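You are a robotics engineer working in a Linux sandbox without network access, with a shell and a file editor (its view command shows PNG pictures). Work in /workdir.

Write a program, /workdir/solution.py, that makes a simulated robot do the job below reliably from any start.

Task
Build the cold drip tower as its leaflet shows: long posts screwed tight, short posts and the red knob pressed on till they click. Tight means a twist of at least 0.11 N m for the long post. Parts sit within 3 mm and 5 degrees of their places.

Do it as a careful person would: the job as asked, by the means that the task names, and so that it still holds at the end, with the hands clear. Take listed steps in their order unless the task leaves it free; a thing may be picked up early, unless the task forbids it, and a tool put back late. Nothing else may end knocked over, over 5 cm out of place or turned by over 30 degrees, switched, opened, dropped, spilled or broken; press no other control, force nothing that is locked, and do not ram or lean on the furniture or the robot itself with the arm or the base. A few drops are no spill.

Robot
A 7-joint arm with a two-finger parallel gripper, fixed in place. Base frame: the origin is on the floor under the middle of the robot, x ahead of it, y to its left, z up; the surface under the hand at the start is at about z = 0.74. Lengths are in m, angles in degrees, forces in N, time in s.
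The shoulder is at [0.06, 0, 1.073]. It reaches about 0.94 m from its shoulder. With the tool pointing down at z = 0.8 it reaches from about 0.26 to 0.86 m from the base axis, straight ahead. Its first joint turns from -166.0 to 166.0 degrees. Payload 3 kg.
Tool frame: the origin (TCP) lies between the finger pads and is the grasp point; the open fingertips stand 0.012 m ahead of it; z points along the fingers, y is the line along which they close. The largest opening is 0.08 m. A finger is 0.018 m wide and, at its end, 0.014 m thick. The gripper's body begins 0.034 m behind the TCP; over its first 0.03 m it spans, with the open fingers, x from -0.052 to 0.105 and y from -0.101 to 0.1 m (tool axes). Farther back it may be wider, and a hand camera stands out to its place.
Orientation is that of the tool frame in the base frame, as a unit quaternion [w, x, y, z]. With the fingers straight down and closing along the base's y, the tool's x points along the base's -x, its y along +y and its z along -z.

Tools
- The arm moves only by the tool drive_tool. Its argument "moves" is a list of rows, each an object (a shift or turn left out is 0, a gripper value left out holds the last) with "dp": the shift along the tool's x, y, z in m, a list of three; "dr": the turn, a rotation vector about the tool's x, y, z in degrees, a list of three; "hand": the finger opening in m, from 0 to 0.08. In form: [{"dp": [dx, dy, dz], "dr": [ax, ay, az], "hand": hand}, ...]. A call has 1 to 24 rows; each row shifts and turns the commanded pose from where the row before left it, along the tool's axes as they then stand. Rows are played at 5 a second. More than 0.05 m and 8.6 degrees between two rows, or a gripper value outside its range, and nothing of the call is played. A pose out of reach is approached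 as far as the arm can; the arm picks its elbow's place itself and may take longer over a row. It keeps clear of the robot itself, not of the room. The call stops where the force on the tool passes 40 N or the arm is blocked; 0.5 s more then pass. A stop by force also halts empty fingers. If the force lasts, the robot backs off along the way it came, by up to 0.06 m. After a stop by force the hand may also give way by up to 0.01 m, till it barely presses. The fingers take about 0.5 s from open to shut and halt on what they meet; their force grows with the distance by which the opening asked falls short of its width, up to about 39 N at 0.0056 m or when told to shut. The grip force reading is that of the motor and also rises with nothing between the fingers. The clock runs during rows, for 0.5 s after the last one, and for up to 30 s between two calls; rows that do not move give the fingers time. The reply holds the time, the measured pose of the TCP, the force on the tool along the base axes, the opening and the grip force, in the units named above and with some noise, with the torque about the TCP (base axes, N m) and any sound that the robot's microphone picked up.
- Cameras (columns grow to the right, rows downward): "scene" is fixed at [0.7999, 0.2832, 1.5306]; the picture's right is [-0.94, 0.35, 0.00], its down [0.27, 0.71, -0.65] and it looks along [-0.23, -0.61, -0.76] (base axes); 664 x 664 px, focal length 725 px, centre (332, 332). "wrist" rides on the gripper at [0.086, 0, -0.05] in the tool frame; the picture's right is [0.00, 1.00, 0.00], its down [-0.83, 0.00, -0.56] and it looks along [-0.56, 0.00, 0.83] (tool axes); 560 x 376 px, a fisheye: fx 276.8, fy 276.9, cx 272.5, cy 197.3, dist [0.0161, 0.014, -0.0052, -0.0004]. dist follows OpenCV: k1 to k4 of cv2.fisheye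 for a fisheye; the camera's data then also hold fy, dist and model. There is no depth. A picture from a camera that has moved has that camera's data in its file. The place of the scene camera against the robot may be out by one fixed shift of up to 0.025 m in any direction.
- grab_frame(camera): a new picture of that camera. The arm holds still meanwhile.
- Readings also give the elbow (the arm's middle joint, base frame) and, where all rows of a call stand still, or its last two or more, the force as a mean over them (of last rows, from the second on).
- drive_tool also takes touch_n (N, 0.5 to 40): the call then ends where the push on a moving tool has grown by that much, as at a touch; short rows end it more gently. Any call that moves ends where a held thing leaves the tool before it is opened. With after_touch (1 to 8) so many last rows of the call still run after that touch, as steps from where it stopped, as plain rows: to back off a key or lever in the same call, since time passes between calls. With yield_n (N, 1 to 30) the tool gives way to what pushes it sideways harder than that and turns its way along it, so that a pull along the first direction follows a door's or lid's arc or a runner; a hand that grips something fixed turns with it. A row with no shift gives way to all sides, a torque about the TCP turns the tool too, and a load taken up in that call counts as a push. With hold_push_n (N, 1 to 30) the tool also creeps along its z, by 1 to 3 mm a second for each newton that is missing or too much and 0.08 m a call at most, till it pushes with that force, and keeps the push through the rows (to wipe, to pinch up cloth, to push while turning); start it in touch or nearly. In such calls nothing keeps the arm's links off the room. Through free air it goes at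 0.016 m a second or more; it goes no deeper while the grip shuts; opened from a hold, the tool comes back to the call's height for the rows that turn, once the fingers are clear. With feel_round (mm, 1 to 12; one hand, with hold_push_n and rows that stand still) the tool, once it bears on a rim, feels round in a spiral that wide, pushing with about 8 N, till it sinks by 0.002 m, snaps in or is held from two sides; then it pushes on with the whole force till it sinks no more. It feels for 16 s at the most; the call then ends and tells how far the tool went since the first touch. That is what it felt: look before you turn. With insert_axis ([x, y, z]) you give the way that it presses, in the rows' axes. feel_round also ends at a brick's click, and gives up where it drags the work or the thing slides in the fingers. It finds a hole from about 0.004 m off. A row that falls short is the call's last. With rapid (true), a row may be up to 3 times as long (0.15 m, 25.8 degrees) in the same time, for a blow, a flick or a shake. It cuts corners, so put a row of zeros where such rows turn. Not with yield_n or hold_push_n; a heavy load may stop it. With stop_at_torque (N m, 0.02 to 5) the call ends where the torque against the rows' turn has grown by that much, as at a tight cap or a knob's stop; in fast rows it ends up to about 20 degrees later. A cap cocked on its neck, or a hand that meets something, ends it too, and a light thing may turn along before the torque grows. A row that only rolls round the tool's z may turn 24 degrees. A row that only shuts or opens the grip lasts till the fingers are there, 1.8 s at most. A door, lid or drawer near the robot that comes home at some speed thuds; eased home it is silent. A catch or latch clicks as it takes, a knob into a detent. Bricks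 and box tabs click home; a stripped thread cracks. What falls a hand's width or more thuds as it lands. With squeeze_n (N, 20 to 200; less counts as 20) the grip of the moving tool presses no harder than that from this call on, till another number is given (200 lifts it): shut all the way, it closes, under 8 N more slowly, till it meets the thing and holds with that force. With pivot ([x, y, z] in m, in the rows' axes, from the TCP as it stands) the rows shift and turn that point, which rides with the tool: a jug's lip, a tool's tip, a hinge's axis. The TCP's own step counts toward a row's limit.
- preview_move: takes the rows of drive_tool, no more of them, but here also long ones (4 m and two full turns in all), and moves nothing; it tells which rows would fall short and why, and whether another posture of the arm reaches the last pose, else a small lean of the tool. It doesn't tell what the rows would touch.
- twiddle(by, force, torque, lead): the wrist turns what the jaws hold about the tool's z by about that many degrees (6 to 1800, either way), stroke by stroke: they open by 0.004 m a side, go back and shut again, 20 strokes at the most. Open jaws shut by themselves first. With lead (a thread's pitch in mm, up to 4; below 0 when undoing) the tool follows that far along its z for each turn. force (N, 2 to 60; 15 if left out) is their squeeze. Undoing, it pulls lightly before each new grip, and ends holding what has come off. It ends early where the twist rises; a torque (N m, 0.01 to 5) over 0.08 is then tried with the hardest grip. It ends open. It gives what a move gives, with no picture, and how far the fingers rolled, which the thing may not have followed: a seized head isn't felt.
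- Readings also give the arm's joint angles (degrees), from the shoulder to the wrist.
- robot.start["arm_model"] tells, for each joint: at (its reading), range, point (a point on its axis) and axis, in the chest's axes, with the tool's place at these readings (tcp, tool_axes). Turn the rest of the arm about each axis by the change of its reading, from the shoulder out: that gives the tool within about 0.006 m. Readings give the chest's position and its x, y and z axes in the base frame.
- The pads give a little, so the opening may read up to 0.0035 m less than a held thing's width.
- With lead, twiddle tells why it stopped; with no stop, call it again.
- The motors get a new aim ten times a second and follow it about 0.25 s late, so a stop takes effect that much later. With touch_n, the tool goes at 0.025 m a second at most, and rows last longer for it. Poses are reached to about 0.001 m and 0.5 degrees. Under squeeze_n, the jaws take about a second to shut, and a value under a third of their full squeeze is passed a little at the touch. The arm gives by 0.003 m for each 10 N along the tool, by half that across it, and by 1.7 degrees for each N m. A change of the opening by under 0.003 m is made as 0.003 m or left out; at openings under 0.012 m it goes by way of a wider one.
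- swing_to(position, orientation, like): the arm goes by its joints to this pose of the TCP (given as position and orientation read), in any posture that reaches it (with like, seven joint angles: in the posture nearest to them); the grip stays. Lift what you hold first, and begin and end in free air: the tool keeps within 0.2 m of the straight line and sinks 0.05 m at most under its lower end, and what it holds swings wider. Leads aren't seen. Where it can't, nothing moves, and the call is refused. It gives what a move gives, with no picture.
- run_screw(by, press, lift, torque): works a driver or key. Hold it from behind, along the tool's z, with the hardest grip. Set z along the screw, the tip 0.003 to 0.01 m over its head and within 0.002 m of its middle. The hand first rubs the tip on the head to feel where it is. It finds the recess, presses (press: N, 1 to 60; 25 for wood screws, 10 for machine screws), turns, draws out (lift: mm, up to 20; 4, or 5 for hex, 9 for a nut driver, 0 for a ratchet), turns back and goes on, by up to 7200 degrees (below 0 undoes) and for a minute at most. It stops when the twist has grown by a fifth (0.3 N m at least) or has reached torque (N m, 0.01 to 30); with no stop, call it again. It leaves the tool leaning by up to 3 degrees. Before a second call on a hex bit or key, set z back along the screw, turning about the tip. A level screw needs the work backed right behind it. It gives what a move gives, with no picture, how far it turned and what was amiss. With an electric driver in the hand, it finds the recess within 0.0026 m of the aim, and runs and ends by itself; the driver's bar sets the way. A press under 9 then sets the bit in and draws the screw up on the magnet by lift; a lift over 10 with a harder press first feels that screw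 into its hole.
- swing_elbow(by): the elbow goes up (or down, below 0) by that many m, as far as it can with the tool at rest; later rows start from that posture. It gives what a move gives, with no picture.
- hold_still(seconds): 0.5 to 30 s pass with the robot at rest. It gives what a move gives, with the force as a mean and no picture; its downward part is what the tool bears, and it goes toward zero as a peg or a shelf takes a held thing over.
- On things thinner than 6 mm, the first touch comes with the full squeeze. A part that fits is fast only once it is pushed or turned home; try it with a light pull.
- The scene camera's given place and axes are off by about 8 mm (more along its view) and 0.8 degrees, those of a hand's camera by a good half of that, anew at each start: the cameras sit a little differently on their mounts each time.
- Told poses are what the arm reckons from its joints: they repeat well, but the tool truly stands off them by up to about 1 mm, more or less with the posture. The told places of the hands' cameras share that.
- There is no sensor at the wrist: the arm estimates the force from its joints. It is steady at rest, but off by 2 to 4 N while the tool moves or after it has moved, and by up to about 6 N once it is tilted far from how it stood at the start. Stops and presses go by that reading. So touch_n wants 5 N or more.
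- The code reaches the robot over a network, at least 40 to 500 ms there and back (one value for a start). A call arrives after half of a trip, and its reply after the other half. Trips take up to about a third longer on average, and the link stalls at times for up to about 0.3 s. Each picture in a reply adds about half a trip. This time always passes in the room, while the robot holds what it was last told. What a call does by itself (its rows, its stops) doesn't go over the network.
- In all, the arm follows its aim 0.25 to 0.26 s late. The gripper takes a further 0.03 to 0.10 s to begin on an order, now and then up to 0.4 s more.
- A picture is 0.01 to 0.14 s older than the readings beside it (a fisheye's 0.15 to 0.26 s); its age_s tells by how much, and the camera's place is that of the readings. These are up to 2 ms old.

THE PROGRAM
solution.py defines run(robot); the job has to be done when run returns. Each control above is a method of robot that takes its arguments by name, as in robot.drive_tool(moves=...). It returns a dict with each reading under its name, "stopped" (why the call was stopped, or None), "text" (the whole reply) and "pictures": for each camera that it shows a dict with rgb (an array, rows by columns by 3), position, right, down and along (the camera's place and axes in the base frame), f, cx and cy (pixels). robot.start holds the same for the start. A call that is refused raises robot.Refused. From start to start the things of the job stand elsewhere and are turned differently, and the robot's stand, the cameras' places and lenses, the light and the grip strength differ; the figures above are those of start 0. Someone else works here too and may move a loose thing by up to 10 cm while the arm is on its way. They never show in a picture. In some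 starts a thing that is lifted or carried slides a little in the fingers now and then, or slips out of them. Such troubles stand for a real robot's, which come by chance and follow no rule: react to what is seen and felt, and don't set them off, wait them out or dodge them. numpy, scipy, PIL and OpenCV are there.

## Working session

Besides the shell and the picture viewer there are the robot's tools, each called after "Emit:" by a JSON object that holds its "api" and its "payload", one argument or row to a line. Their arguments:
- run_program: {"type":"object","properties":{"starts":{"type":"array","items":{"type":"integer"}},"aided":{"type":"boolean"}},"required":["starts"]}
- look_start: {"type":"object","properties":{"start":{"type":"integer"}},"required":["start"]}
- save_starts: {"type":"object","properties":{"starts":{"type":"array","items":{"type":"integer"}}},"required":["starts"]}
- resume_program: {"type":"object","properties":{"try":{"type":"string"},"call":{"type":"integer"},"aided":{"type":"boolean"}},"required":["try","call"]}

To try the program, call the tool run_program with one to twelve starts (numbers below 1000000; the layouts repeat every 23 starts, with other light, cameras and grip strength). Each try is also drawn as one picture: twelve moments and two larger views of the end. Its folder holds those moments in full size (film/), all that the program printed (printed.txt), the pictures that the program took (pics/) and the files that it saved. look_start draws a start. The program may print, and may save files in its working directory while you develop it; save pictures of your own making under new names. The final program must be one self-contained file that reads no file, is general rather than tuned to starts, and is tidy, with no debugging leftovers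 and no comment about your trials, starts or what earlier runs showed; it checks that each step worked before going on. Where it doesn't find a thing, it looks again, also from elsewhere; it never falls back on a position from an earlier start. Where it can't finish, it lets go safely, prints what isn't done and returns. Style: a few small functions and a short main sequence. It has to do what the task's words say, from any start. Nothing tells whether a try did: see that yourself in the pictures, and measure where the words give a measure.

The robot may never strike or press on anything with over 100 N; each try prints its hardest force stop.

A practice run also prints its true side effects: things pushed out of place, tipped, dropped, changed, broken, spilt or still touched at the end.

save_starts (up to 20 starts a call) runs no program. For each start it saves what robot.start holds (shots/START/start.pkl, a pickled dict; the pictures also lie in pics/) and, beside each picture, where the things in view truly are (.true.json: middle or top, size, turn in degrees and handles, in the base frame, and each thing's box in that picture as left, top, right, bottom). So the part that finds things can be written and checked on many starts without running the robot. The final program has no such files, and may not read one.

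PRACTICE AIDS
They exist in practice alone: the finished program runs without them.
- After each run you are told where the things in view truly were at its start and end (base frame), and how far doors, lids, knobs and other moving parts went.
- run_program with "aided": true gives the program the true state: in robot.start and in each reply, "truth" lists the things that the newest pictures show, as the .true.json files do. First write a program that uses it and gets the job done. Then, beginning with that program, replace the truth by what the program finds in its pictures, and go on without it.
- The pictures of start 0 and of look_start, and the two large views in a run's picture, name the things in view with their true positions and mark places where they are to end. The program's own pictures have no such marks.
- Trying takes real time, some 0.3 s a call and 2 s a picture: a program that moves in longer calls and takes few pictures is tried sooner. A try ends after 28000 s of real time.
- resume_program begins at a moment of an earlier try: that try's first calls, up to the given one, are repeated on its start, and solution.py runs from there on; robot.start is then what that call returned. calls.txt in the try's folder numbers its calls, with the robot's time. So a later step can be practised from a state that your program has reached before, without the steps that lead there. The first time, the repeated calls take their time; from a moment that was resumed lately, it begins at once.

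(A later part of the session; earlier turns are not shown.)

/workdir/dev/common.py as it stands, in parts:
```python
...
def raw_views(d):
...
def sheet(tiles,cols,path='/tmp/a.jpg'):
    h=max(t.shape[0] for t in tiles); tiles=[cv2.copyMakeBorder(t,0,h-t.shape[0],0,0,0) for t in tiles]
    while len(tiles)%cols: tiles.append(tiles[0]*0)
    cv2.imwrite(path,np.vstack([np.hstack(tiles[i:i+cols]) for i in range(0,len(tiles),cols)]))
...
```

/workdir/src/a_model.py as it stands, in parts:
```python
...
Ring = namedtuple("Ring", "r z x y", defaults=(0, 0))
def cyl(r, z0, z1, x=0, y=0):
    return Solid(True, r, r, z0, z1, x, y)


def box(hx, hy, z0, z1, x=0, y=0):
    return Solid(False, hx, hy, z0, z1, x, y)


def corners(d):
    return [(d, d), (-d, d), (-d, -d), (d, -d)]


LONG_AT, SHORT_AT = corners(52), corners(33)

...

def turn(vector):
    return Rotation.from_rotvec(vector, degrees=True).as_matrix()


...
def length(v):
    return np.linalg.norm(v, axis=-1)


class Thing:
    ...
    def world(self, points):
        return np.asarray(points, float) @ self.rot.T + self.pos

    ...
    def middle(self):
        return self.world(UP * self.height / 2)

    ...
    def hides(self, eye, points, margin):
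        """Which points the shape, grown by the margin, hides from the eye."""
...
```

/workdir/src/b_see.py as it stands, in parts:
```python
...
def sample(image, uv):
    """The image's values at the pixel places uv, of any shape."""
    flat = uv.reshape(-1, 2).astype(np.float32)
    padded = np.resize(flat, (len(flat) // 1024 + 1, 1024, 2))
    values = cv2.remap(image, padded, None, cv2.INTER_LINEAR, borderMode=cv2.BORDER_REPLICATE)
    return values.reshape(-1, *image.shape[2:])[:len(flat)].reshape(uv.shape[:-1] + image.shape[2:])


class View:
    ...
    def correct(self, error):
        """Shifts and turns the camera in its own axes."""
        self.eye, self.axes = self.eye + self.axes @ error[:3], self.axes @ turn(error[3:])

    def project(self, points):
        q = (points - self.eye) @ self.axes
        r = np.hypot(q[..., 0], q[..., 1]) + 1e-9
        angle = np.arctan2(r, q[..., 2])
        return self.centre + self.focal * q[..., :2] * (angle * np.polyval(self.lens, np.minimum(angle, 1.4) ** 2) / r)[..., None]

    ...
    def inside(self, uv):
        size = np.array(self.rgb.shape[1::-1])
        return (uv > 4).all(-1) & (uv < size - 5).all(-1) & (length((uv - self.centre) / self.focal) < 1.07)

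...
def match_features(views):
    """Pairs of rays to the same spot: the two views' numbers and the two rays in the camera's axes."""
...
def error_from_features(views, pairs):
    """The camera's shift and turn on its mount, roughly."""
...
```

```bash
cd /workdir && cat src/b_see.py && cat dev/common.py && cat solution.py
```

```text
# ---------------------------------------------------------------- pictures

def sample(image, uv):
    """The image's values at the pixel places uv, of any shape."""
    flat = uv.reshape(-1, 2).astype(np.float32)
    padded = np.resize(flat, (len(flat) // 1024 + 1, 1024, 2))
    values = cv2.remap(image, padded, None, cv2.INTER_LINEAR, borderMode=cv2.BORDER_REPLICATE)
    return values.reshape(-1, *image.shape[2:])[:len(flat)].reshape(uv.shape[:-1] + image.shape[2:])


class View:
    """A picture of the wrist camera, with where the camera and the hand stood."""

    def __init__(self, picture, tool, tool_axes, opening):
        self.rgb = np.asarray(picture["rgb"], np.uint8)
        self.focal = np.array([picture["f"], picture["fy"]])
        self.centre = np.array([picture["cx"], picture["cy"]])
        self.lens = np.r_[np.asarray(picture["dist"], float)[::-1], 1.0]
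        self.eye = np.array(picture["position"]) * 1000
        self.axes = Rotation.from_matrix(np.c_[picture["right"], picture["down"], picture["along"]]).as_matrix()
        self.hand = Thing("hand", tool, tool_axes, hand_shape(opening))
        self.tone = np.log(cv2.GaussianBlur(self.rgb.astype(np.float32), (0, 0), 0.7) + 25)
        gx, gy = (cv2.Sobel(self.tone, cv2.CV_32F, i, 1 - i) / 8 for i in (1, 0))
        xx, xy, yy = (gx * gx).sum(2), (gx * gy).sum(2), (gy * gy).sum(2)
        self.grain = float(np.sqrt(np.median(xx + yy))) + 0.004
        self.flow = np.dstack([xx - yy, 2 * xy]) / (xx + yy + (2.5 * self.grain) ** 2)[..., None]

    def correct(self, error):
        """Shifts and turns the camera in its own axes."""
        self.eye, self.axes = self.eye + self.axes @ error[:3], self.axes @ turn(error[3:])

    def project(self, points):
        q = (points - self.eye) @ self.axes
        r = np.hypot(q[..., 0], q[..., 1]) + 1e-9
        angle = np.arctan2(r, q[..., 2])
        return self.centre + self.focal * q[..., :2] * (angle * np.polyval(self.lens, np.minimum(angle, 1.4) ** 2) / r)[..., None]

    def rays(self, uv):
        """Unit rays through pixels, in the camera's axes."""
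        m = (uv - self.centre) / self.focal
        angle = r = length(m) + 1e-9
        for _ in range(5):
            angle = r / np.polyval(self.lens, angle ** 2)
        return np.concatenate([m * (np.sin(angle) / r)[..., None], np.cos(angle)[..., None]], -1)

    def inside(self, uv):
        size = np.array(self.rgb.shape[1::-1])
        return (uv > 4).all(-1) & (uv < size - 5).all(-1) & (length((uv - self.centre) / self.focal) < 1.07)

    def outline(self, thing, others, spacing=3.0):
        """The thing's visible edge points in its own axes, and their normals in the picture."""
        if (thing.middle - self.eye) @ self.axes[:, 2] < 0.25 * length(thing.middle - self.eye):
            return np.zeros((0, 3)), np.zeros((0, 2))
        step = spacing * length(thing.middle - self.eye) / self.focal[0]
        chains = thing.curves(self.eye, step)
        starts, own = np.vstack([c[:-1] for c in chains]), np.vstack([c[1:] for c in chains])
        ahead = np.vstack([np.vstack([c[2:], c[1] if length(c[0] - c[-1]) < 1e-6 else c[-1]]) for c in chains])
        points = thing.world(own)
        along = self.project(thing.world(ahead)) - self.project(thing.world(starts))
        seen = self.inside(self.project(points)) & ~thing.hides(self.eye, points, -0.2) & (length(along) > 0.8)
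        for other in [self.hand] + list(others):
            if seen.any():
                seen[seen] = ~other.hides(self.eye, points[seen], 0.6 if other is self.hand else -0.2)
        self.ids = np.concatenate([[i] * (len(c) - 1) for i, c in enumerate(chains)])[seen]  #DEV
        along = along[seen] / length(along[seen])[:, None]
        return own[seen], np.c_[-along[:, 1], along[:, 0]]

    def edge_offsets(self, uv, normals, reach):
        """How far along each normal the nearest clear edge lies, and how clear it is (0 to 1)."""
        steps = np.arange(-reach - 2, reach + 2.1, 0.5)
        tones = sample(self.tone, uv[:, None] + steps[:, None] * normals[:, None])
        slope = length(tones[:, 2:] - tones[:, :-2])
        left, mid, right, steps = slope[:, :-2], slope[:, 1:-1], slope[:, 2:], steps[2:-2]
        peaks = np.sqrt(mid) * ((mid >= left) & (mid > right)) * np.exp(-(steps / reach) ** 2)
        best = np.arange(len(uv)), peaks.argmax(1)
        a, b, c = left[best], mid[best], right[best]
        offsets = steps[best[1]] + np.clip(0.25 * (c - a) / (2 * b - a - c + 1e-9), -0.25, 0.25)
        agree = self.agreement(uv + offsets[:, None] * normals, normals)
        return offsets, np.clip(agree, 0, 1) * (peaks[best] > 0)

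    def agreement(self, uv, normals):
        """Near 1 where the picture has an edge across the normal; 0 on average elsewhere."""
        x, y = normals[..., 0], normals[..., 1]
        flow = sample(self.flow, uv)
        return flow[..., 0] * (x * x - y * y) + flow[..., 1] * 2 * x * y


Fit = namedtuple("Fit", "thing score count")
FLAT = (30, 30, 0.01, 0.01, 0.01, 20)


def slide(thing, views, others, reach, step, turns=(0,), rises=(0,)):
    """The place within reach at which the thing's outline best meets the edges of the pictures."""
    span = np.arange(-reach, reach + 0.01, step)
    shifts, best = np.array(list(product(span, span, rises)), float), (-np.inf, thing)
    for angle in turns:
        trial, total, count = thing.nudged(np.r_[0, 0, 0, 0, 0, angle]), np.zeros(len(shifts)), 20
        for view in views:
            own, normals = view.outline(trial, others, 5.0)
            if len(own):
                total += view.agreement(view.project(trial.world(own) + shifts[:, None]), normals).sum(1)
                count += len(own)
        if total.max() / count > best[0] and total.any():
            best = total.max() / count, trial.at(trial.pos + shifts[total.argmax()])
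    return best[1]


def edge_rows(thing, view, others, reach):
    """One row for each edge point: how it moves with the thing (6), how far off it is, how clear it is."""
    own, normals = view.outline(thing, others)
    if not len(own):
        return np.zeros((0, 8))
    uv = view.project(thing.world(own))
    slopes = np.column_stack([((view.project(thing.nudged(step).world(own)) - uv) * normals).sum(1) / 0.05
                              for step in np.eye(6) * 0.05])
    if thing.solids[0].round:
        slopes[:, 3:] -= np.outer(slopes[:, 3:] @ thing.rot[:, 2], thing.rot[:, 2])
    return np.column_stack([slopes, *view.edge_offsets(uv, normals, reach)])


def solve(slopes, offsets, clear, freedom, moved, scale):
    """A robust least-squares step, held back by the freedom of each unknown."""
    step, prior = np.zeros(len(moved)), np.diag(1 / np.square(freedom, dtype=float))
    for _ in range(4):
        weights = clear / (1 + ((offsets - slopes @ step) / scale) ** 2)
        step = np.linalg.solve(slopes.T * weights @ slopes + prior, slopes.T @ (weights * offsets) - prior @ moved)
    return step


def refine(thing, views, others, freedom=FLAT, reaches=(3, 2.5, 2, 1.5, 1.5)):
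    """Fits the thing's outline to the edges. The freedom tells how far it may shift and turn."""
    moved = np.zeros(6)
    for reach in reaches:
        rows = np.vstack([edge_rows(thing, view, others, reach) for view in views] + [np.zeros((0, 8))])
        if not len(rows):
            return Fit(thing, 0.0, 0)
        slopes, offsets, clear = rows[:, :6], rows[:, 6], rows[:, 7]
        step = solve(slopes, offsets, clear, freedom, moved, 0.35 * reach)
        thing, moved = thing.nudged(step), moved + step
    return Fit(thing, float(np.mean(clear * np.exp(-(offsets - slopes @ step) ** 2))), len(rows))


# ---------------------------------------------------------------- the camera's mounting

def match_features(views):
    """Pairs of rays to the same spot: the two views' numbers and the two rays in the camera's axes."""
    sift, found, pairs = cv2.SIFT_create(contrastThreshold=0.015), [], []
    for view in views:
        spots, marks = sift.detectAndCompute(cv2.cvtColor(view.rgb, cv2.COLOR_RGB2GRAY), None)
        uv = np.array([spot.pt for spot in spots]) - 0.25
        rays = view.rays(uv)
        keep = view.inside(uv) & ~view.hand.hides(view.eye, view.eye + 200 * rays @ view.axes.T, 6)
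        found.append((rays[keep], marks[keep]))
    for i, j in combinations(range(len(views)), 2):
        for near in cv2.BFMatcher().knnMatch(found[i][1], found[j][1], k=2):
            if len(near) == 2 and near[0].distance < 0.75 * near[1].distance:
                pairs.append(np.r_[i, j, found[i][0][near[0].queryIdx], found[j][0][near[0].trainIdx]])
    return np.array(pairs)


def intersect(views, pairs, error):
    """Where the paired rays meet, by how many pixels they miss, and whether they meet plausibly."""
    axes = np.array([view.axes for view in views])
    eyes, axes = np.array([view.eye for view in views]) + axes @ error[:3], axes @ turn(error[3:])
    i, j = pairs[:, :2].astype(int).T
    a, b = np.einsum("nij,nj->ni", axes[i], pairs[:, 2:5]), np.einsum("nij,nj->ni", axes[j], pairs[:, 5:])
    gap, normal = eyes[j] - eyes[i], np.cross(a, b)
    sine = length(normal) + 1e-9
    s, t = ((np.cross(gap, ray) * normal).sum(1) / sine ** 2 for ray in (b, a))
    points = eyes[i] + a * s[:, None]
    miss = (gap * normal).sum(1) / sine / np.hypot(s, t) * views[0].focal[0]
    return points, miss, (np.minimum(s, t) > 110) & (s < 800) & (sine > 0.12) & (points[:, 2] > TABLE - 40)


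def error_from_features(views, pairs):
    """The camera's shift and turn on its mount, roughly."""
    error = np.zeros(6)
    _, miss, sound = intersect(views, pairs, error)
    pairs = pairs[sound & (abs(miss) < 20)]
    for scale in (4, 1, 0.4):
        error = least_squares(lambda e: np.r_[intersect(views, pairs, e)[1], e[:3] / 40], error,
                              loss="cauchy", f_scale=scale).x
    return error


def error_from_edges(views, things, reach):
    """What is left of the camera's error, and the table's height, from one fit of all things in all views."""
    blocks, size = [], 7 + 6 * len(views) + 3 * len(things)
    for (i, view), (j, thing) in product(enumerate(views), enumerate(things)):
        rows = edge_rows(thing, view, neighbours(thing, things), reach)
        lever = np.cross(thing.middle - view.eye, view.axes.T).T * np.pi / 180
        block = np.zeros((len(rows), size + 2))
        block[:, :6] = np.c_[-rows[:, :3] @ view.axes, rows[:, :3] @ lever - rows[:, 3:6] @ view.axes]
        block[:, 6] = rows[:, 2]
        block[:, 7 + 6 * i:13 + 6 * i] = block[:, :6]
        block[:, 7 + 6 * len(views) + 3 * j + np.arange(3)] = rows[:, [0, 1, 5]]
        block[:, size:] = rows[:, 6:]
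        blocks.append(block)
    rows = np.vstack(blocks)
    freedom = [9] * 7 + [0.15, 0.15, 0.15, 0.015, 0.015, 0.015] * len(views) + [5] * (3 * len(things))
    step = solve(rows[:, :size], rows[:, size], rows[:, -1] / 4, freedom, np.zeros(size), 0.35 * reach)
    for thing, (x, y, yaw) in zip(things, step[7 + 6 * len(views):].reshape(-1, 3)):
        thing.take_place(thing.nudged(np.r_[x, y, step[6], 0, 0, yaw]))
    error_from_edges.step = step  #DEV
    return step[:6]


def neighbours(thing, things, within=190):
    return [t for t in things if t is not thing and length(t.pos[:2] - thing.pos[:2]) < within - 80 + t.radius + thing.radius]
import sys, glob, pickle, os, time
import numpy as np, cv2
sys.path.insert(0,'/workdir/dev')
np.set_printoptions(suppress=True, linewidth=170, precision=2)
for f in sorted(glob.glob('/workdir/src/[a-y]_*.py')): exec(compile(open(f).read(), f, 'exec'))
NAMES={'drip tower base':'base','cork coaster':'coaster','glass carafe':'carafe','carafe collar':'collar','amber grounds glass':'amber glass','filter disc':'filter','spreader dish':'spreader','blue water glass':'blue glass','valve rod':'rod','water glass lid':'lid','valve knob':'knob'}
def truth_things(T):
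    out=[]
    for t in T:
        k=NAMES.get(t['name'],t['name'])
        if k in SHAPES: out.append(Thing(k,np.r_[t['centre'][:2],t['foot_top_z'][0]]*1000,turn(UP*t['yaw'])))
    return out
def raw_views(d):
    vs=[]
    for f in sorted(glob.glob(d+'/0*.pkl')):
        r=pickle.load(open(f,'rb'))
        if 'wrist' not in r['pictures']: continue
        l=r['last']; w,x,y,z=l['orientation']
        v=View(r['pictures']['wrist'],np.array(l['position'])*1000,Rotation.from_quat([x,y,z,w]).as_matrix(),l['grip_width']*1000)
        v.truth=truth_things(r.get('truth',[])); n=f.split('/')[-1][4:-4].replace('_',' '); v.name=NAMES.get(n,n); vs.append(v)
    return vs
def old_views(d):
    vs=raw_views(d)
    if not os.path.exists(d+'/cal.npy'):
        import crop; crop.load(d)
    mount=(np.mean([(v.hand.pos-v.eye)@v.axes for v in vs],0),Rotation.from_matrix([v.axes.T@v.hand.rot for v in vs]).mean().as_matrix())
    for v in vs: v.correct(np.load(d+'/cal.npy'))
    return vs
def overlay(v,things,others=(),size=330,focus=None,label='',gain=1.0):
    if focus is None: x0,y0,w,h=0,0,560,376; s=size/560
    else:
        uv=v.project(focus.world(np.vstack(focus.curves(v.eye,3)))); c=(uv.max(0)+uv.min(0))/2; w=h=min(560,max(40,(uv.max(0)-uv.min(0)).max()*1.25)); x0,y0=c-w/2; s=size/w
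    im=cv2.warpAffine(v.rgb[:,:,::-1].copy(),np.array([[s,0,-x0*s],[0,s,-y0*s]],float),(size,int(round(h*s))),flags=cv2.INTER_CUBIC)
    im=np.clip(im*gain,0,255).astype('u1')
    for t in things:
        own,n=v.outline(t,[o for o in others if o is not t]) if t.kind!='hand' else (np.vstack(t.curves(v.eye,2)),0)
        for p in (v.project(t.world(own))-[x0,y0])*s: cv2.circle(im,(int(p[0]*16),int(p[1]*16)),10,(0,255,0) if t.kind!='collar' else (255,0,255),-1,cv2.LINE_AA,4)
    cv2.putText(im,label,(3,12),0,.42,(0,0,255),1)
    return im
def sheet(tiles,cols,path='/tmp/a.jpg'):
    h=max(t.shape[0] for t in tiles); tiles=[cv2.copyMakeBorder(t,0,h-t.shape[0],0,0,0) for t in tiles]
    while len(tiles)%cols: tiles.append(tiles[0]*0)
    cv2.imwrite(path,np.vstack([np.hstack(tiles[i:i+cols]) for i in range(0,len(tiles),cols)]))
def dims(kind,obs):
    """obs: list of (thing, view, others). Regress radius/height corrections per curve."""
    t=obs[0][0]; labels=[f'ring r{r.r} z{r.z}' for r in t.rings]; cen=[(r.x,r.y,True) for r in t.rings]
    for s in t.solids:
        if s.round: labels+=[f'circ r{s.hx} z{s.z0}',f'circ r{s.hx} z{s.z1}',f'side r{s.hx}',f'side r{s.hx}']; cen+=[(s.x,s.y,True)]*4
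        else: labels+=[f'sq {s.hx} z{s.z0}']*4+[f'sq {s.hx} z{s.z1}']*4; cen+=[(s.x,s.y,False)]*8
    cen=np.array(cen,float); rows={}
    for t,v,others in obs:
        own,n=v.outline(t,others,1.5)
        if not len(own): continue
        ids=v.ids; uv=v.project(t.world(own)); off,cl=v.edge_offsets(uv,n,3)
        rad=own[:,:2]-cen[ids,:2]; sq=np.sign(rad)*(abs(rad)>=abs(rad).max(1)[:,None]); rad=np.where(cen[ids,2:]>0,rad/length(rad)[:,None],sq)
        J=[((v.project(t.world(own+d*.1))-uv)*n).sum(1)*10 for d in (np.c_[rad,rad[:,0]*0],UP,np.c_[np.sign(cen[ids,:2]),rad[:,0]*0])]
        for i,r in zip(ids,np.c_[J[0],J[1],J[2],off,cl]): rows.setdefault(labels[i],[]).append(r)
    for l,r in rows.items():
        r=np.array(r); x=np.zeros(3)
        if len(r)<12: continue
        for it in range(15):
            w=r[:,4]/(1+((r[:,3]-r[:,:3]@x)/max(.4,2-it*.3))**2); x=np.linalg.solve(r[:,:3].T*w@r[:,:3]+np.eye(3)*.5,r[:,:3].T@(w*r[:,3]))
        print(f'   {kind:12s} {l:18s} n={len(r):5d} dr={x[0]:5.2f} dz={x[1]:5.2f} dpos={x[2]:5.2f} support={np.mean(r[:,4]*np.exp(-(r[:,3]-r[:,:3]@x)**2)):.2f}')
import numpy as np, cv2, pickle
from scipy.spatial.transform import Rotation as Rot
DOWN = np.diag([-1.0, 1.0, -1.0])
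def rz(d): return Rot.from_euler('z', d, degrees=True).as_matrix()
def ry(d): return Rot.from_euler('y', d, degrees=True).as_matrix()
def frame(yaw, tilt): return rz(yaw) @ DOWN @ ry(tilt)
def pose_of(r):
    w, x, y, z = r['orientation']
    return np.array(r['position'], float), Rot.from_quat([x, y, z, w]).as_matrix()
def azim(p): return np.degrees(np.arctan2(p[1], p[0] - 0.06))
def polar(a, r, z): return np.array([0.06 + r * np.cos(np.radians(a)), r * np.sin(np.radians(a)), z])
class Arm:
    def __init__(s, robot):
        s.robot = robot; s.last = robot.start; s.n = 0; s.yaw = 0; s.tilt = 0
    def go(s, q, yaw=None, tilt=None, step=0.04, hand=None, still=0, **kw):
        yaw = s.yaw if yaw is None else yaw; tilt = s.tilt if tilt is None else tilt
        q = np.array(q, float); p0, R = pose_of(s.last)
        n = int(max(1, np.ceil(np.linalg.norm(q - p0) / step), np.ceil(np.hypot(yaw - s.yaw, tilt - s.tilt) / 7.5)))
        way = [(p0 + (q - p0) * f, frame(s.yaw + (yaw - s.yaw) * f, s.tilt + (tilt - s.tilt) * f)) for f in list(np.arange(1, n + 1) / n) + [1] * still]
        for i in range(0, len(way), 24):
            p, R = pose_of(s.last); rows = []
            for w, S in way[i:i + 24]:
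                row = {'dp': (R.T @ (w - p)).tolist(), 'dr': Rot.from_matrix(R.T @ S).as_rotvec(degrees=True).round(4).tolist()}
                if hand is not None: row['hand'] = hand
                rows.append(row); p, R = w, S
            s.last = s.robot.drive_tool(moves=rows, **kw)
            if s.last['stopped']:
                print('STOP', s.last['stopped']); break
        s.yaw, s.tilt = yaw, tilt; s.q = q
        s.show('go')
        return s.last
    def show(s, tag):
        p, S = pose_of(s.last)
        print(tag, np.round(s.q, 4), round(s.yaw), s.tilt, 'err', np.round((p - s.q) * 1000, 1), np.round(Rot.from_matrix(frame(s.yaw, s.tilt).T @ S).as_rotvec(degrees=True), 2), s.last['time_s'], s.last['wrist_force'], s.last['grip_width'], s.last['joint angles'])
    def snap(s, name, cam='wrist'):
        r = dict(s.robot.grab_frame(camera=cam)); r['last'] = {k: v for k, v in s.last.items() if k != 'pictures'}
        pickle.dump(r, open(f'{s.n:03d}_{name}.pkl', 'wb')); s.n += 1
        return r['pictures'][cam]
CAM = np.array([0.086, 0, -0.05]); ALONG = np.array([-0.563, 0, 0.826])
def survey(a):
    c = a.robot.start['pictures']['scene']
    mid = azim(c['position'] + c['along'] * (0.74 - c['position'][2]) / c['along'][2])
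    print('mid', mid)
    for d, r, z, roll, tilt in [(-32, .5, 1.0, 0, 15), (0, .5, 1.0, 0, 25), (32, .5, 1.0, 0, 15), (20, .62, .97, 90, 0), (32, .7, 1.0, 180, 34), (11, .68, .97, 180, 34), (-11, .68, .97, 180, 34), (-32, .7, 1.0, 180, 34), (-20, .62, .97, 90, 0)]:
        a.go(polar(mid + d, r, z), mid + d + roll, tilt, still=3)
        a.snap('survey')
def run(robot):
    a = Arm(robot); a.show = lambda tag: None
    c = a.robot.start['pictures']['scene']
    mid = azim(c['position'] + c['along'] * (0.74 - c['position'][2]) / c['along'][2])
    for d, r, z, roll, tilt in [(-30, .54, 1.0, 0, 15), (0, .54, 1.0, 0, 15), (30, .54, 1.0, 0, 15), (15, .62, .98, 90, 0), (30, .7, 1.0, 180, 34), (10, .68, .98, 180, 34), (-10, .68, .98, 180, 34), (-30, .7, 1.0, 180, 34), (-10, .62, .98, 90, 0)]:
        a.go(polar(mid + d, r, z), mid + d + roll, tilt, still=3)
        a.snap('survey')
```

View /workdir/start0/pics/000_scene.png

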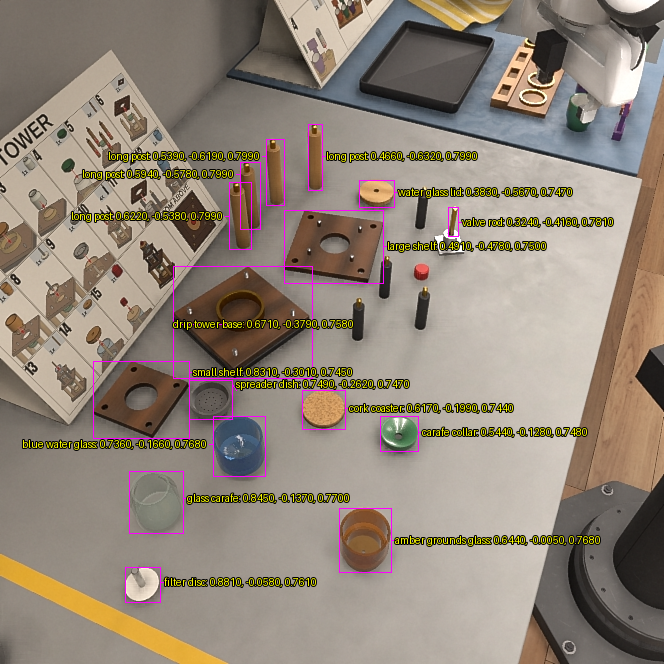

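```bash
cd /workdir && cat > dev/show.py <<'EOF'
from common import *
vs=raw_views(sys.argv[1])
sheet([v.rgb[:,:,::-1].copy() for v in vs],3)
EOF
python dev/show.py runs/007_start23; ls runs/007_start23 runs/003_start1 shots/1; cat dev/lib1.py | head -60; cat runs/007_start23/printed.txt | head -60
```

```text
runs/003_start1:
000_first.pkl
001_leaf.pkl
002_leaf.pkl
003_leaf.pkl
004_leaf.pkl
005_leaf.pkl
006_leaf.pkl
007_leaf.pkl
008_leaf.pkl
009_leaf.pkl
010_leaf.pkl
011_leaf.pkl
012_leaf.pkl
013_drip_tower_base.pkl
014_cork_coaster.pkl
015_glass_carafe.pkl
016_carafe_collar.pkl
017_large_shelf.pkl
018_amber_grounds_glass.pkl
019_filter_disc.pkl
020_spreader_dish.pkl
021_small_shelf.pkl
022_blue_water_glass.pkl
023_valve_rod.pkl
024_water_glass_lid.pkl
025_long_post.pkl
calls.txt
film
film.png
pics
printed.txt
solution.py

runs/007_start23:
000_survey.pkl
001_survey.pkl
002_survey.pkl
003_survey.pkl
004_survey.pkl
005_survey.pkl
006_survey.pkl
007_survey.pkl
008_survey.pkl
calls.txt
film
film.png
pics
printed.txt
solution.py

shots/1:
pics
start.pkl
import numpy as np, cv2, pickle
from scipy.spatial.transform import Rotation as Rot
DOWN = np.diag([-1.0, 1.0, -1.0])
def rz(d): return Rot.from_euler('z', d, degrees=True).as_matrix()
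def ry(d): return Rot.from_euler('y', d, degrees=True).as_matrix()
def frame(yaw, tilt): return rz(yaw) @ DOWN @ ry(tilt)
def pose_of(r):
    w, x, y, z = r['orientation']
    return np.array(r['position'], float), Rot.from_quat([x, y, z, w]).as_matrix()
def azim(p): return np.degrees(np.arctan2(p[1], p[0] - 0.06))
def polar(a, r, z): return np.array([0.06 + r * np.cos(np.radians(a)), r * np.sin(np.radians(a)), z])
class Arm:
    def __init__(s, robot):
        s.robot = robot; s.last = robot.start; s.n = 0; s.yaw = 0; s.tilt = 0
    def go(s, q, yaw=None, tilt=None, step=0.04, hand=None, still=0, **kw):
        yaw = s.yaw if yaw is None else yaw; tilt = s.tilt if tilt is None else tilt
        q = np.array(q, float); p0, R = pose_of(s.last)
        n = int(max(1, np.ceil(np.linalg.norm(q - p0) / step), np.ceil(np.hypot(yaw - s.yaw, tilt - s.tilt) / 7.5)))
        way = [(p0 + (q - p0) * f, frame(s.yaw + (yaw - s.yaw) * f, s.tilt + (tilt - s.tilt) * f)) for f in list(np.arange(1, n + 1) / n) + [1] * still]
        for i in range(0, len(way), 24):
            p, R = pose_of(s.last); rows = []
            for w, S in way[i:i + 24]:
                row = {'dp': (R.T @ (w - p)).tolist(), 'dr': Rot.from_matrix(R.T @ S).as_rotvec(degrees=True).round(4).tolist()}
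                if hand is not None: row['hand'] = hand
                rows.append(row); p, R = w, S
            s.last = s.robot.drive_tool(moves=rows, **kw)
            if s.last['stopped']:
                print('STOP', s.last['stopped']); break
        s.yaw, s.tilt = yaw, tilt; s.q = q
        s.show('go')
        return s.last
    def show(s, tag):
        p, S = pose_of(s.last)
        print(tag, np.round(s.q, 4), round(s.yaw), s.tilt, 'err', np.round((p - s.q) * 1000, 1), np.round(Rot.from_matrix(frame(s.yaw, s.tilt).T @ S).as_rotvec(degrees=True), 2), s.last['time_s'], s.last['wrist_force'], s.last['grip_width'], s.last['joint angles'])
    def snap(s, name, cam='wrist'):
        r = dict(s.robot.grab_frame(camera=cam)); r['last'] = {k: v for k, v in s.last.items() if k != 'pictures'}
        pickle.dump(r, open(f'{s.n:03d}_{name}.pkl', 'wb')); s.n += 1
        return r['pictures'][cam]
CAM = np.array([0.086, 0, -0.05]); ALONG = np.array([-0.563, 0, 0.826])
def survey(a):
    c = a.robot.start['pictures']['scene']
    mid = azim(c['position'] + c['along'] * (0.74 - c['position'][2]) / c['along'][2])
    print('mid', mid)
    for d, r, z, roll, tilt in [(-32, .5, 1.0, 0, 15), (0, .5, 1.0, 0, 25), (32, .5, 1.0, 0, 15), (20, .62, .97, 90, 0), (32, .7, 1.0, 180, 34), (11, .68, .97, 180, 34), (-11, .68, .97, 180, 34), (-32, .7, 1.0, 180, 34), (-20, .62, .97, 90, 0)]:
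        a.go(polar(mid + d, r, z), mid + d + roll, tilt, still=3)
        a.snap('survey')
```

View /tmp/a.jpg

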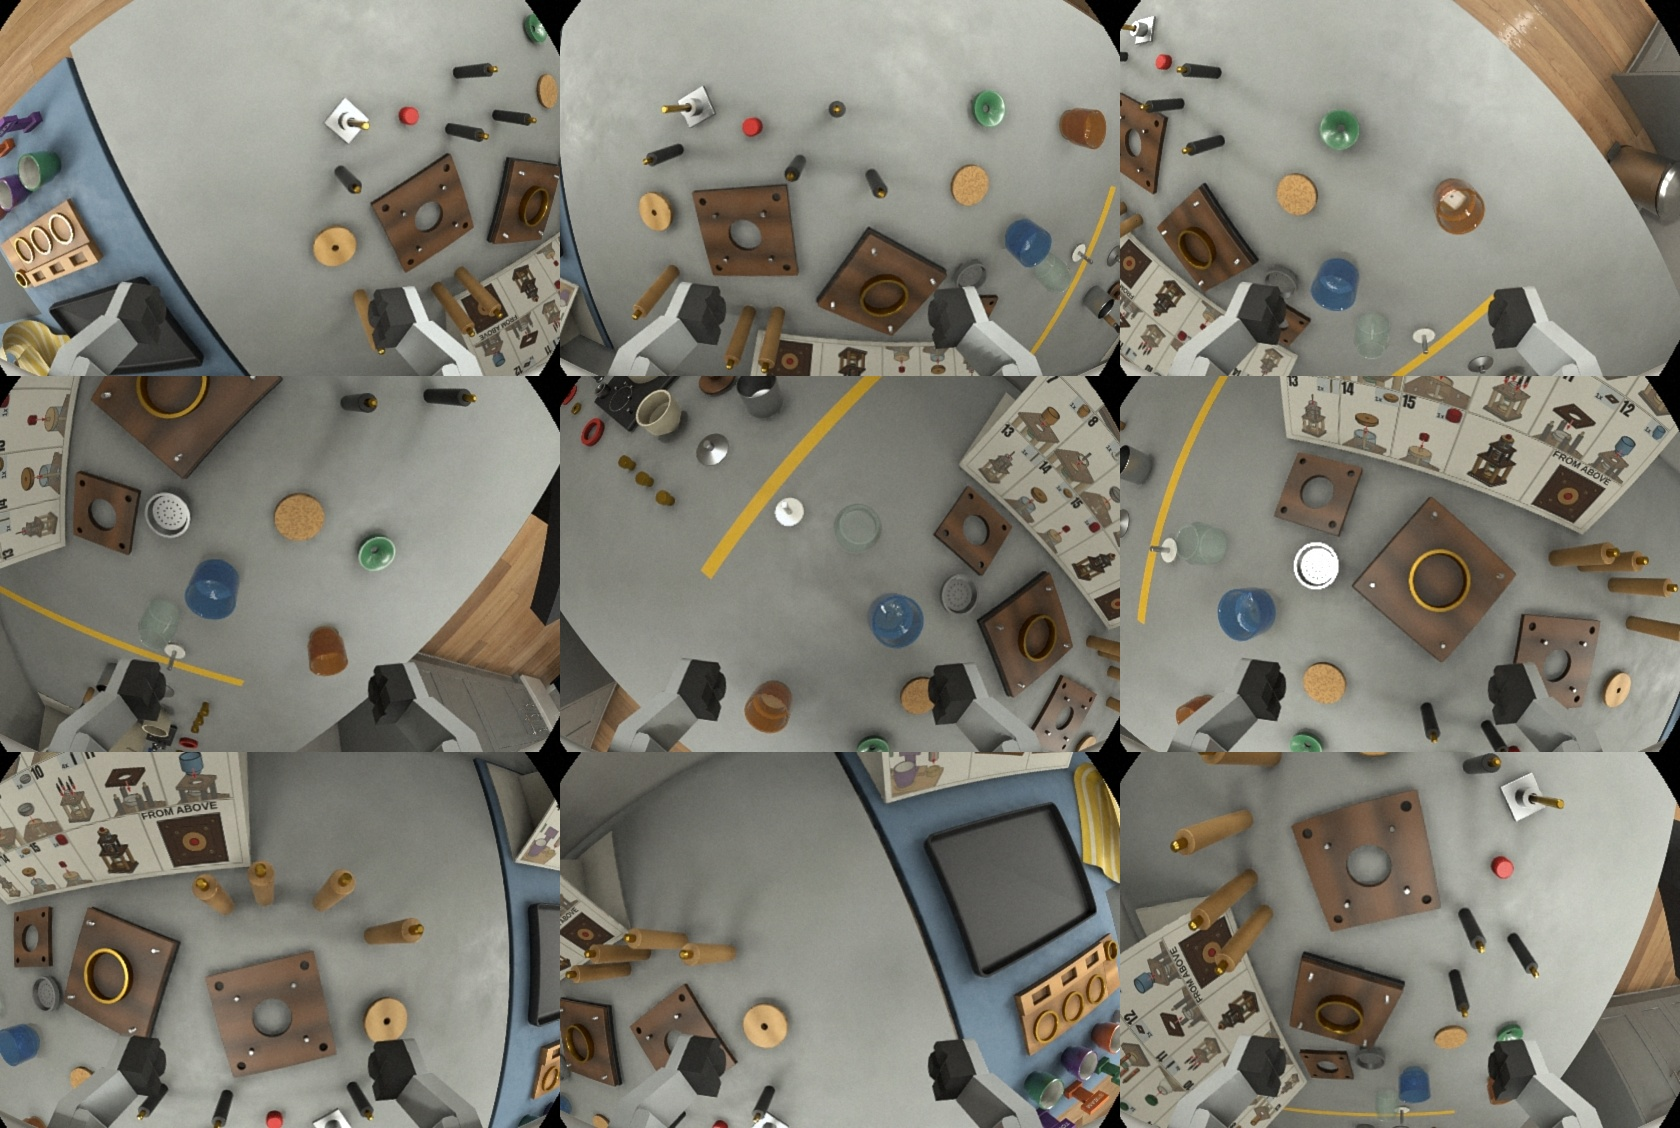

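```bash
cd /workdir && python - <<'EOF'
import re
s=open('src/a_model.py').read()
a=s.index('LONG_AT, SHORT_AT'); b=s.index('def turn(')
s=s[:a]+'''LONG_AT, SHORT_AT = corners(51), corners(33)

# Each kind of part: its solids, and further circles that show on it. The origin is under its middle.
SHAPES = {
    "base": ([box(68, 68, 6, 22), box(70, 70, 0, 6), cyl(33, 22, 36)] + [cyl(2.5, 22, 33, *c) for c in LONG_AT],
             [Ring(29, 36)]),
    "coaster": ([cyl(27.3, 0, 8)], []),
    "carafe": ([cyl(27, 0, 44), cyl(22.3, 56, 60)], [Ring(19.6, 60)]),
    "collar": ([cyl(23, 6, 15), cyl(17, 0, 6)], []),
    "long post": ([cyl(11, 0, 105), cyl(4.2, 105, 118)], []),
    "large shelf": ([box(65, 65, 0, 10)] + [cyl(2.8, 10, 20, *c) for c in SHORT_AT],
                    [Ring(23.2, 10)] + [Ring(4.9, 10, *c) for c in LONG_AT]),
    "amber glass": ([cyl(27.1, 18, 56), cyl(22, 0, 18)], [Ring(24.3, 56)]),
    "filter": ([cyl(18.2, 0, 5), cyl(3.9, 5, 43)], []),
    "spreader": ([cyl(27.1, 6, 15), cyl(22.6, 0, 6)], [Ring(24, 15)]),
    "short post": ([cyl(7.6, 0, 65), cyl(3.2, 65, 77)], []),
    "small shelf": ([box(44, 44, 0, 10)], [Ring(21.2, 10)] + [Ring(4, 10, *c) for c in SHORT_AT]),
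    "blue glass": ([cyl(29, 12, 56), cyl(20, 0, 12)], [Ring(26.6, 56)]),
    "rod": ([cyl(3.7, 0, 71)], []),
    "lid": ([cyl(28.9, 6, 14), cyl(24.2, 0, 6)], [Ring(4.3, 14)]),
    "knob": ([cyl(10, 0, 16)], []),
    "stand": ([box(20, 20, 0, 5), cyl(10.6, 5, 26)], []),
}


'''+s[b:]
open('src/a_model.py','w').write(s)
EOF
cat > dev/t1.py <<'EOF'
from common import *
import collections
PROBE={'base':[(45,0,22),(0,45,22),(-45,0,22),(0,-45,22)],'coaster':[(10,0,8),(-10,0,8),(0,10,8),(0,-10,8)],'carafe':[(0,0,20),(10,0,20),(-10,0,20)],'collar':[(14,0,12),(-14,0,12),(0,14,12),(0,-14,12)],
'long post':[(0,0,20),(0,0,50),(0,0,80)],'large shelf':[(45,0,10),(0,45,10),(-45,0,10),(0,-45,10)],'amber glass':[(10,0,30),(-10,0,30),(0,10,30)],'filter':[(12,0,5),(-12,0,5),(0,12,5),(0,-12,5)],'spreader':[(10,0,8),(-10,0,8),(0,10,8)],
'small shelf':[(33,0,10),(0,33,10),(-33,0,10),(0,-33,10)],'blue glass':[(10,0,30),(-10,0,30),(0,10,30)],'rod':[(0,0,35),(0,0,50),(0,0,62)],'lid':[(16,0,14),(-16,0,14),(0,16,14),(0,-16,14)],'short post':[(0,0,15),(0,0,30),(0,0,45)],'knob':[(0,0,10)]}
S=collections.defaultdict(list)
for d in sorted(glob.glob('runs/007*')):
    vs=raw_views(d); t0=time.time(); pairs=match_features(vs); e=error_from_features(vs,pairs); print(d,len(pairs),e,round(time.time()-t0,1),[np.median(v.rgb[60:300,120:440].reshape(-1,3),0).tolist() for v in vs[:9:4]])
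    for v in vs: v.correct(e)
    T=[]
    for v in vs:
        for t in v.truth:
            if not any(length(t.pos-u.pos)<3 for u in T): T.append(t)
    for v in vs:
        ref=np.median(v.tone[60:300,120:440].reshape(-1,3),0)
        for t in T:
            P=t.world(PROBE[t.kind]); uv=v.project(P); ok=v.inside(uv)&~v.hand.hides(v.eye,P,2)&(length(P-v.eye)<480)
            for c in (sample(v.tone,uv)-ref)[ok]: S[t.kind].append([c[0]-c[1],c[2]-c[1],c[1]])
for k,a in S.items():
    a=np.array(a); print(f'{k:12s}',len(a),'R-G',np.percentile(a[:,0],[10,50,90]),'B-G',np.percentile(a[:,1],[10,50,90]),'G',np.percentile(a[:,2],[10,50,90]))
EOF
python dev/t1.py
```

```text
runs/007_start23 2146 [ 2.86 -0.74  3.89  0.29 -0.17 -0.59] 0.7 [[160.0, 161.0, 152.0], [125.0, 126.0, 116.0], [134.0, 131.0, 121.0]]
runs/007_start25 1674 [ 2.35  2.27  3.55 -0.47 -0.19 -0.35] 0.6 [[136.0, 136.0, 135.0], [128.0, 128.0, 127.0], [116.0, 115.0, 114.0]]
runs/007_start28 1698 [2.68 0.74 3.34 0.56 0.01 0.35] 0.6 [[150.0, 148.0, 143.0], [126.0, 123.0, 118.0], [111.0, 108.0, 103.0]]
runs/007_start30 2216 [-0.54 -2.39  2.74 -0.44  0.17  0.19] 0.6 [[145.0, 144.0, 142.0], [129.0, 128.0, 124.0], [122.0, 118.0, 115.0]]
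runs/007_start35 1992 [-4.58 -2.03  6.08 -0.13  0.03  0.05] 0.6 [[125.0, 127.0, 124.0], [111.0, 114.0, 111.0], [114.0, 113.0, 107.0]]
runs/007_start37 2300 [-0.56 -0.34 -7.95 -0.41  0.06 -0.18] 0.8 [[157.0, 150.0, 139.0], [130.0, 122.0, 110.0], [125.0, 116.0, 106.0]]
runs/007_start41 2737 [ 3.87  1.58 -6.81 -0.27 -0.21  0.15] 0.8 [[142.0, 139.0, 131.0], [106.0, 102.0, 95.0], [120.0, 117.0, 110.0]]
runs/007_start43 1868 [ 0.41 -0.7   5.32 -0.09  0.01  0.27] 0.8 [[145.0, 136.0, 126.0], [141.0, 134.0, 122.0], [124.0, 116.0, 105.0]]
large shelf  140 R-G [0.13 0.2  0.26] B-G [-0.2  -0.14 -0.07] G [-0.55 -0.34 -0.07]
rod          81 R-G [0.13 0.18 0.21] B-G [-0.64 -0.51 -0.24] G [-0.61 -0.48 -0.36]
lid          80 R-G [0.15 0.19 0.21] B-G [-0.34 -0.3  -0.25] G [0.01 0.13 0.32]
long post    400 R-G [0.18 0.21 0.24] B-G [-0.35 -0.32 -0.27] G [-0.49 -0.35 -0.15]
base         178 R-G [0.13 0.2  0.25] B-G [-0.28 -0.14 -0.07] G [-0.66 -0.47 -0.19]
coaster      142 R-G [0.2  0.22 0.23] B-G [-0.32 -0.31 -0.29] G [-0.1   0.05  0.18]
collar       131 R-G [-0.42 -0.35 -0.14] B-G [-0.26 -0.23 -0.09] G [-0.34 -0.14  0.18]
amber glass  107 R-G [0.21 0.32 0.4 ] B-G [-0.41 -0.33 -0.24] G [-0.68 -0.52 -0.34]
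spreader     91 R-G [-0.01  0.    0.01] B-G [0.01 0.02 0.04] G [-0.38  0.1   0.49]
blue glass   120 R-G [-0.3  -0.24 -0.14] B-G [0.15 0.23 0.33] G [-0.49 -0.34 -0.07]
carafe       108 R-G [-0.08 -0.06 -0.02] B-G [-0.03 -0.02 -0.  ] G [-0.07  0.03  0.19]
filter       136 R-G [-0.01  0.01  0.02] B-G [-0.02 -0.01  0.01] G [0.23 0.38 0.57]
small shelf  141 R-G [0.11 0.18 0.21] B-G [-0.16 -0.12 -0.07] G [-0.67 -0.52 -0.28]
```

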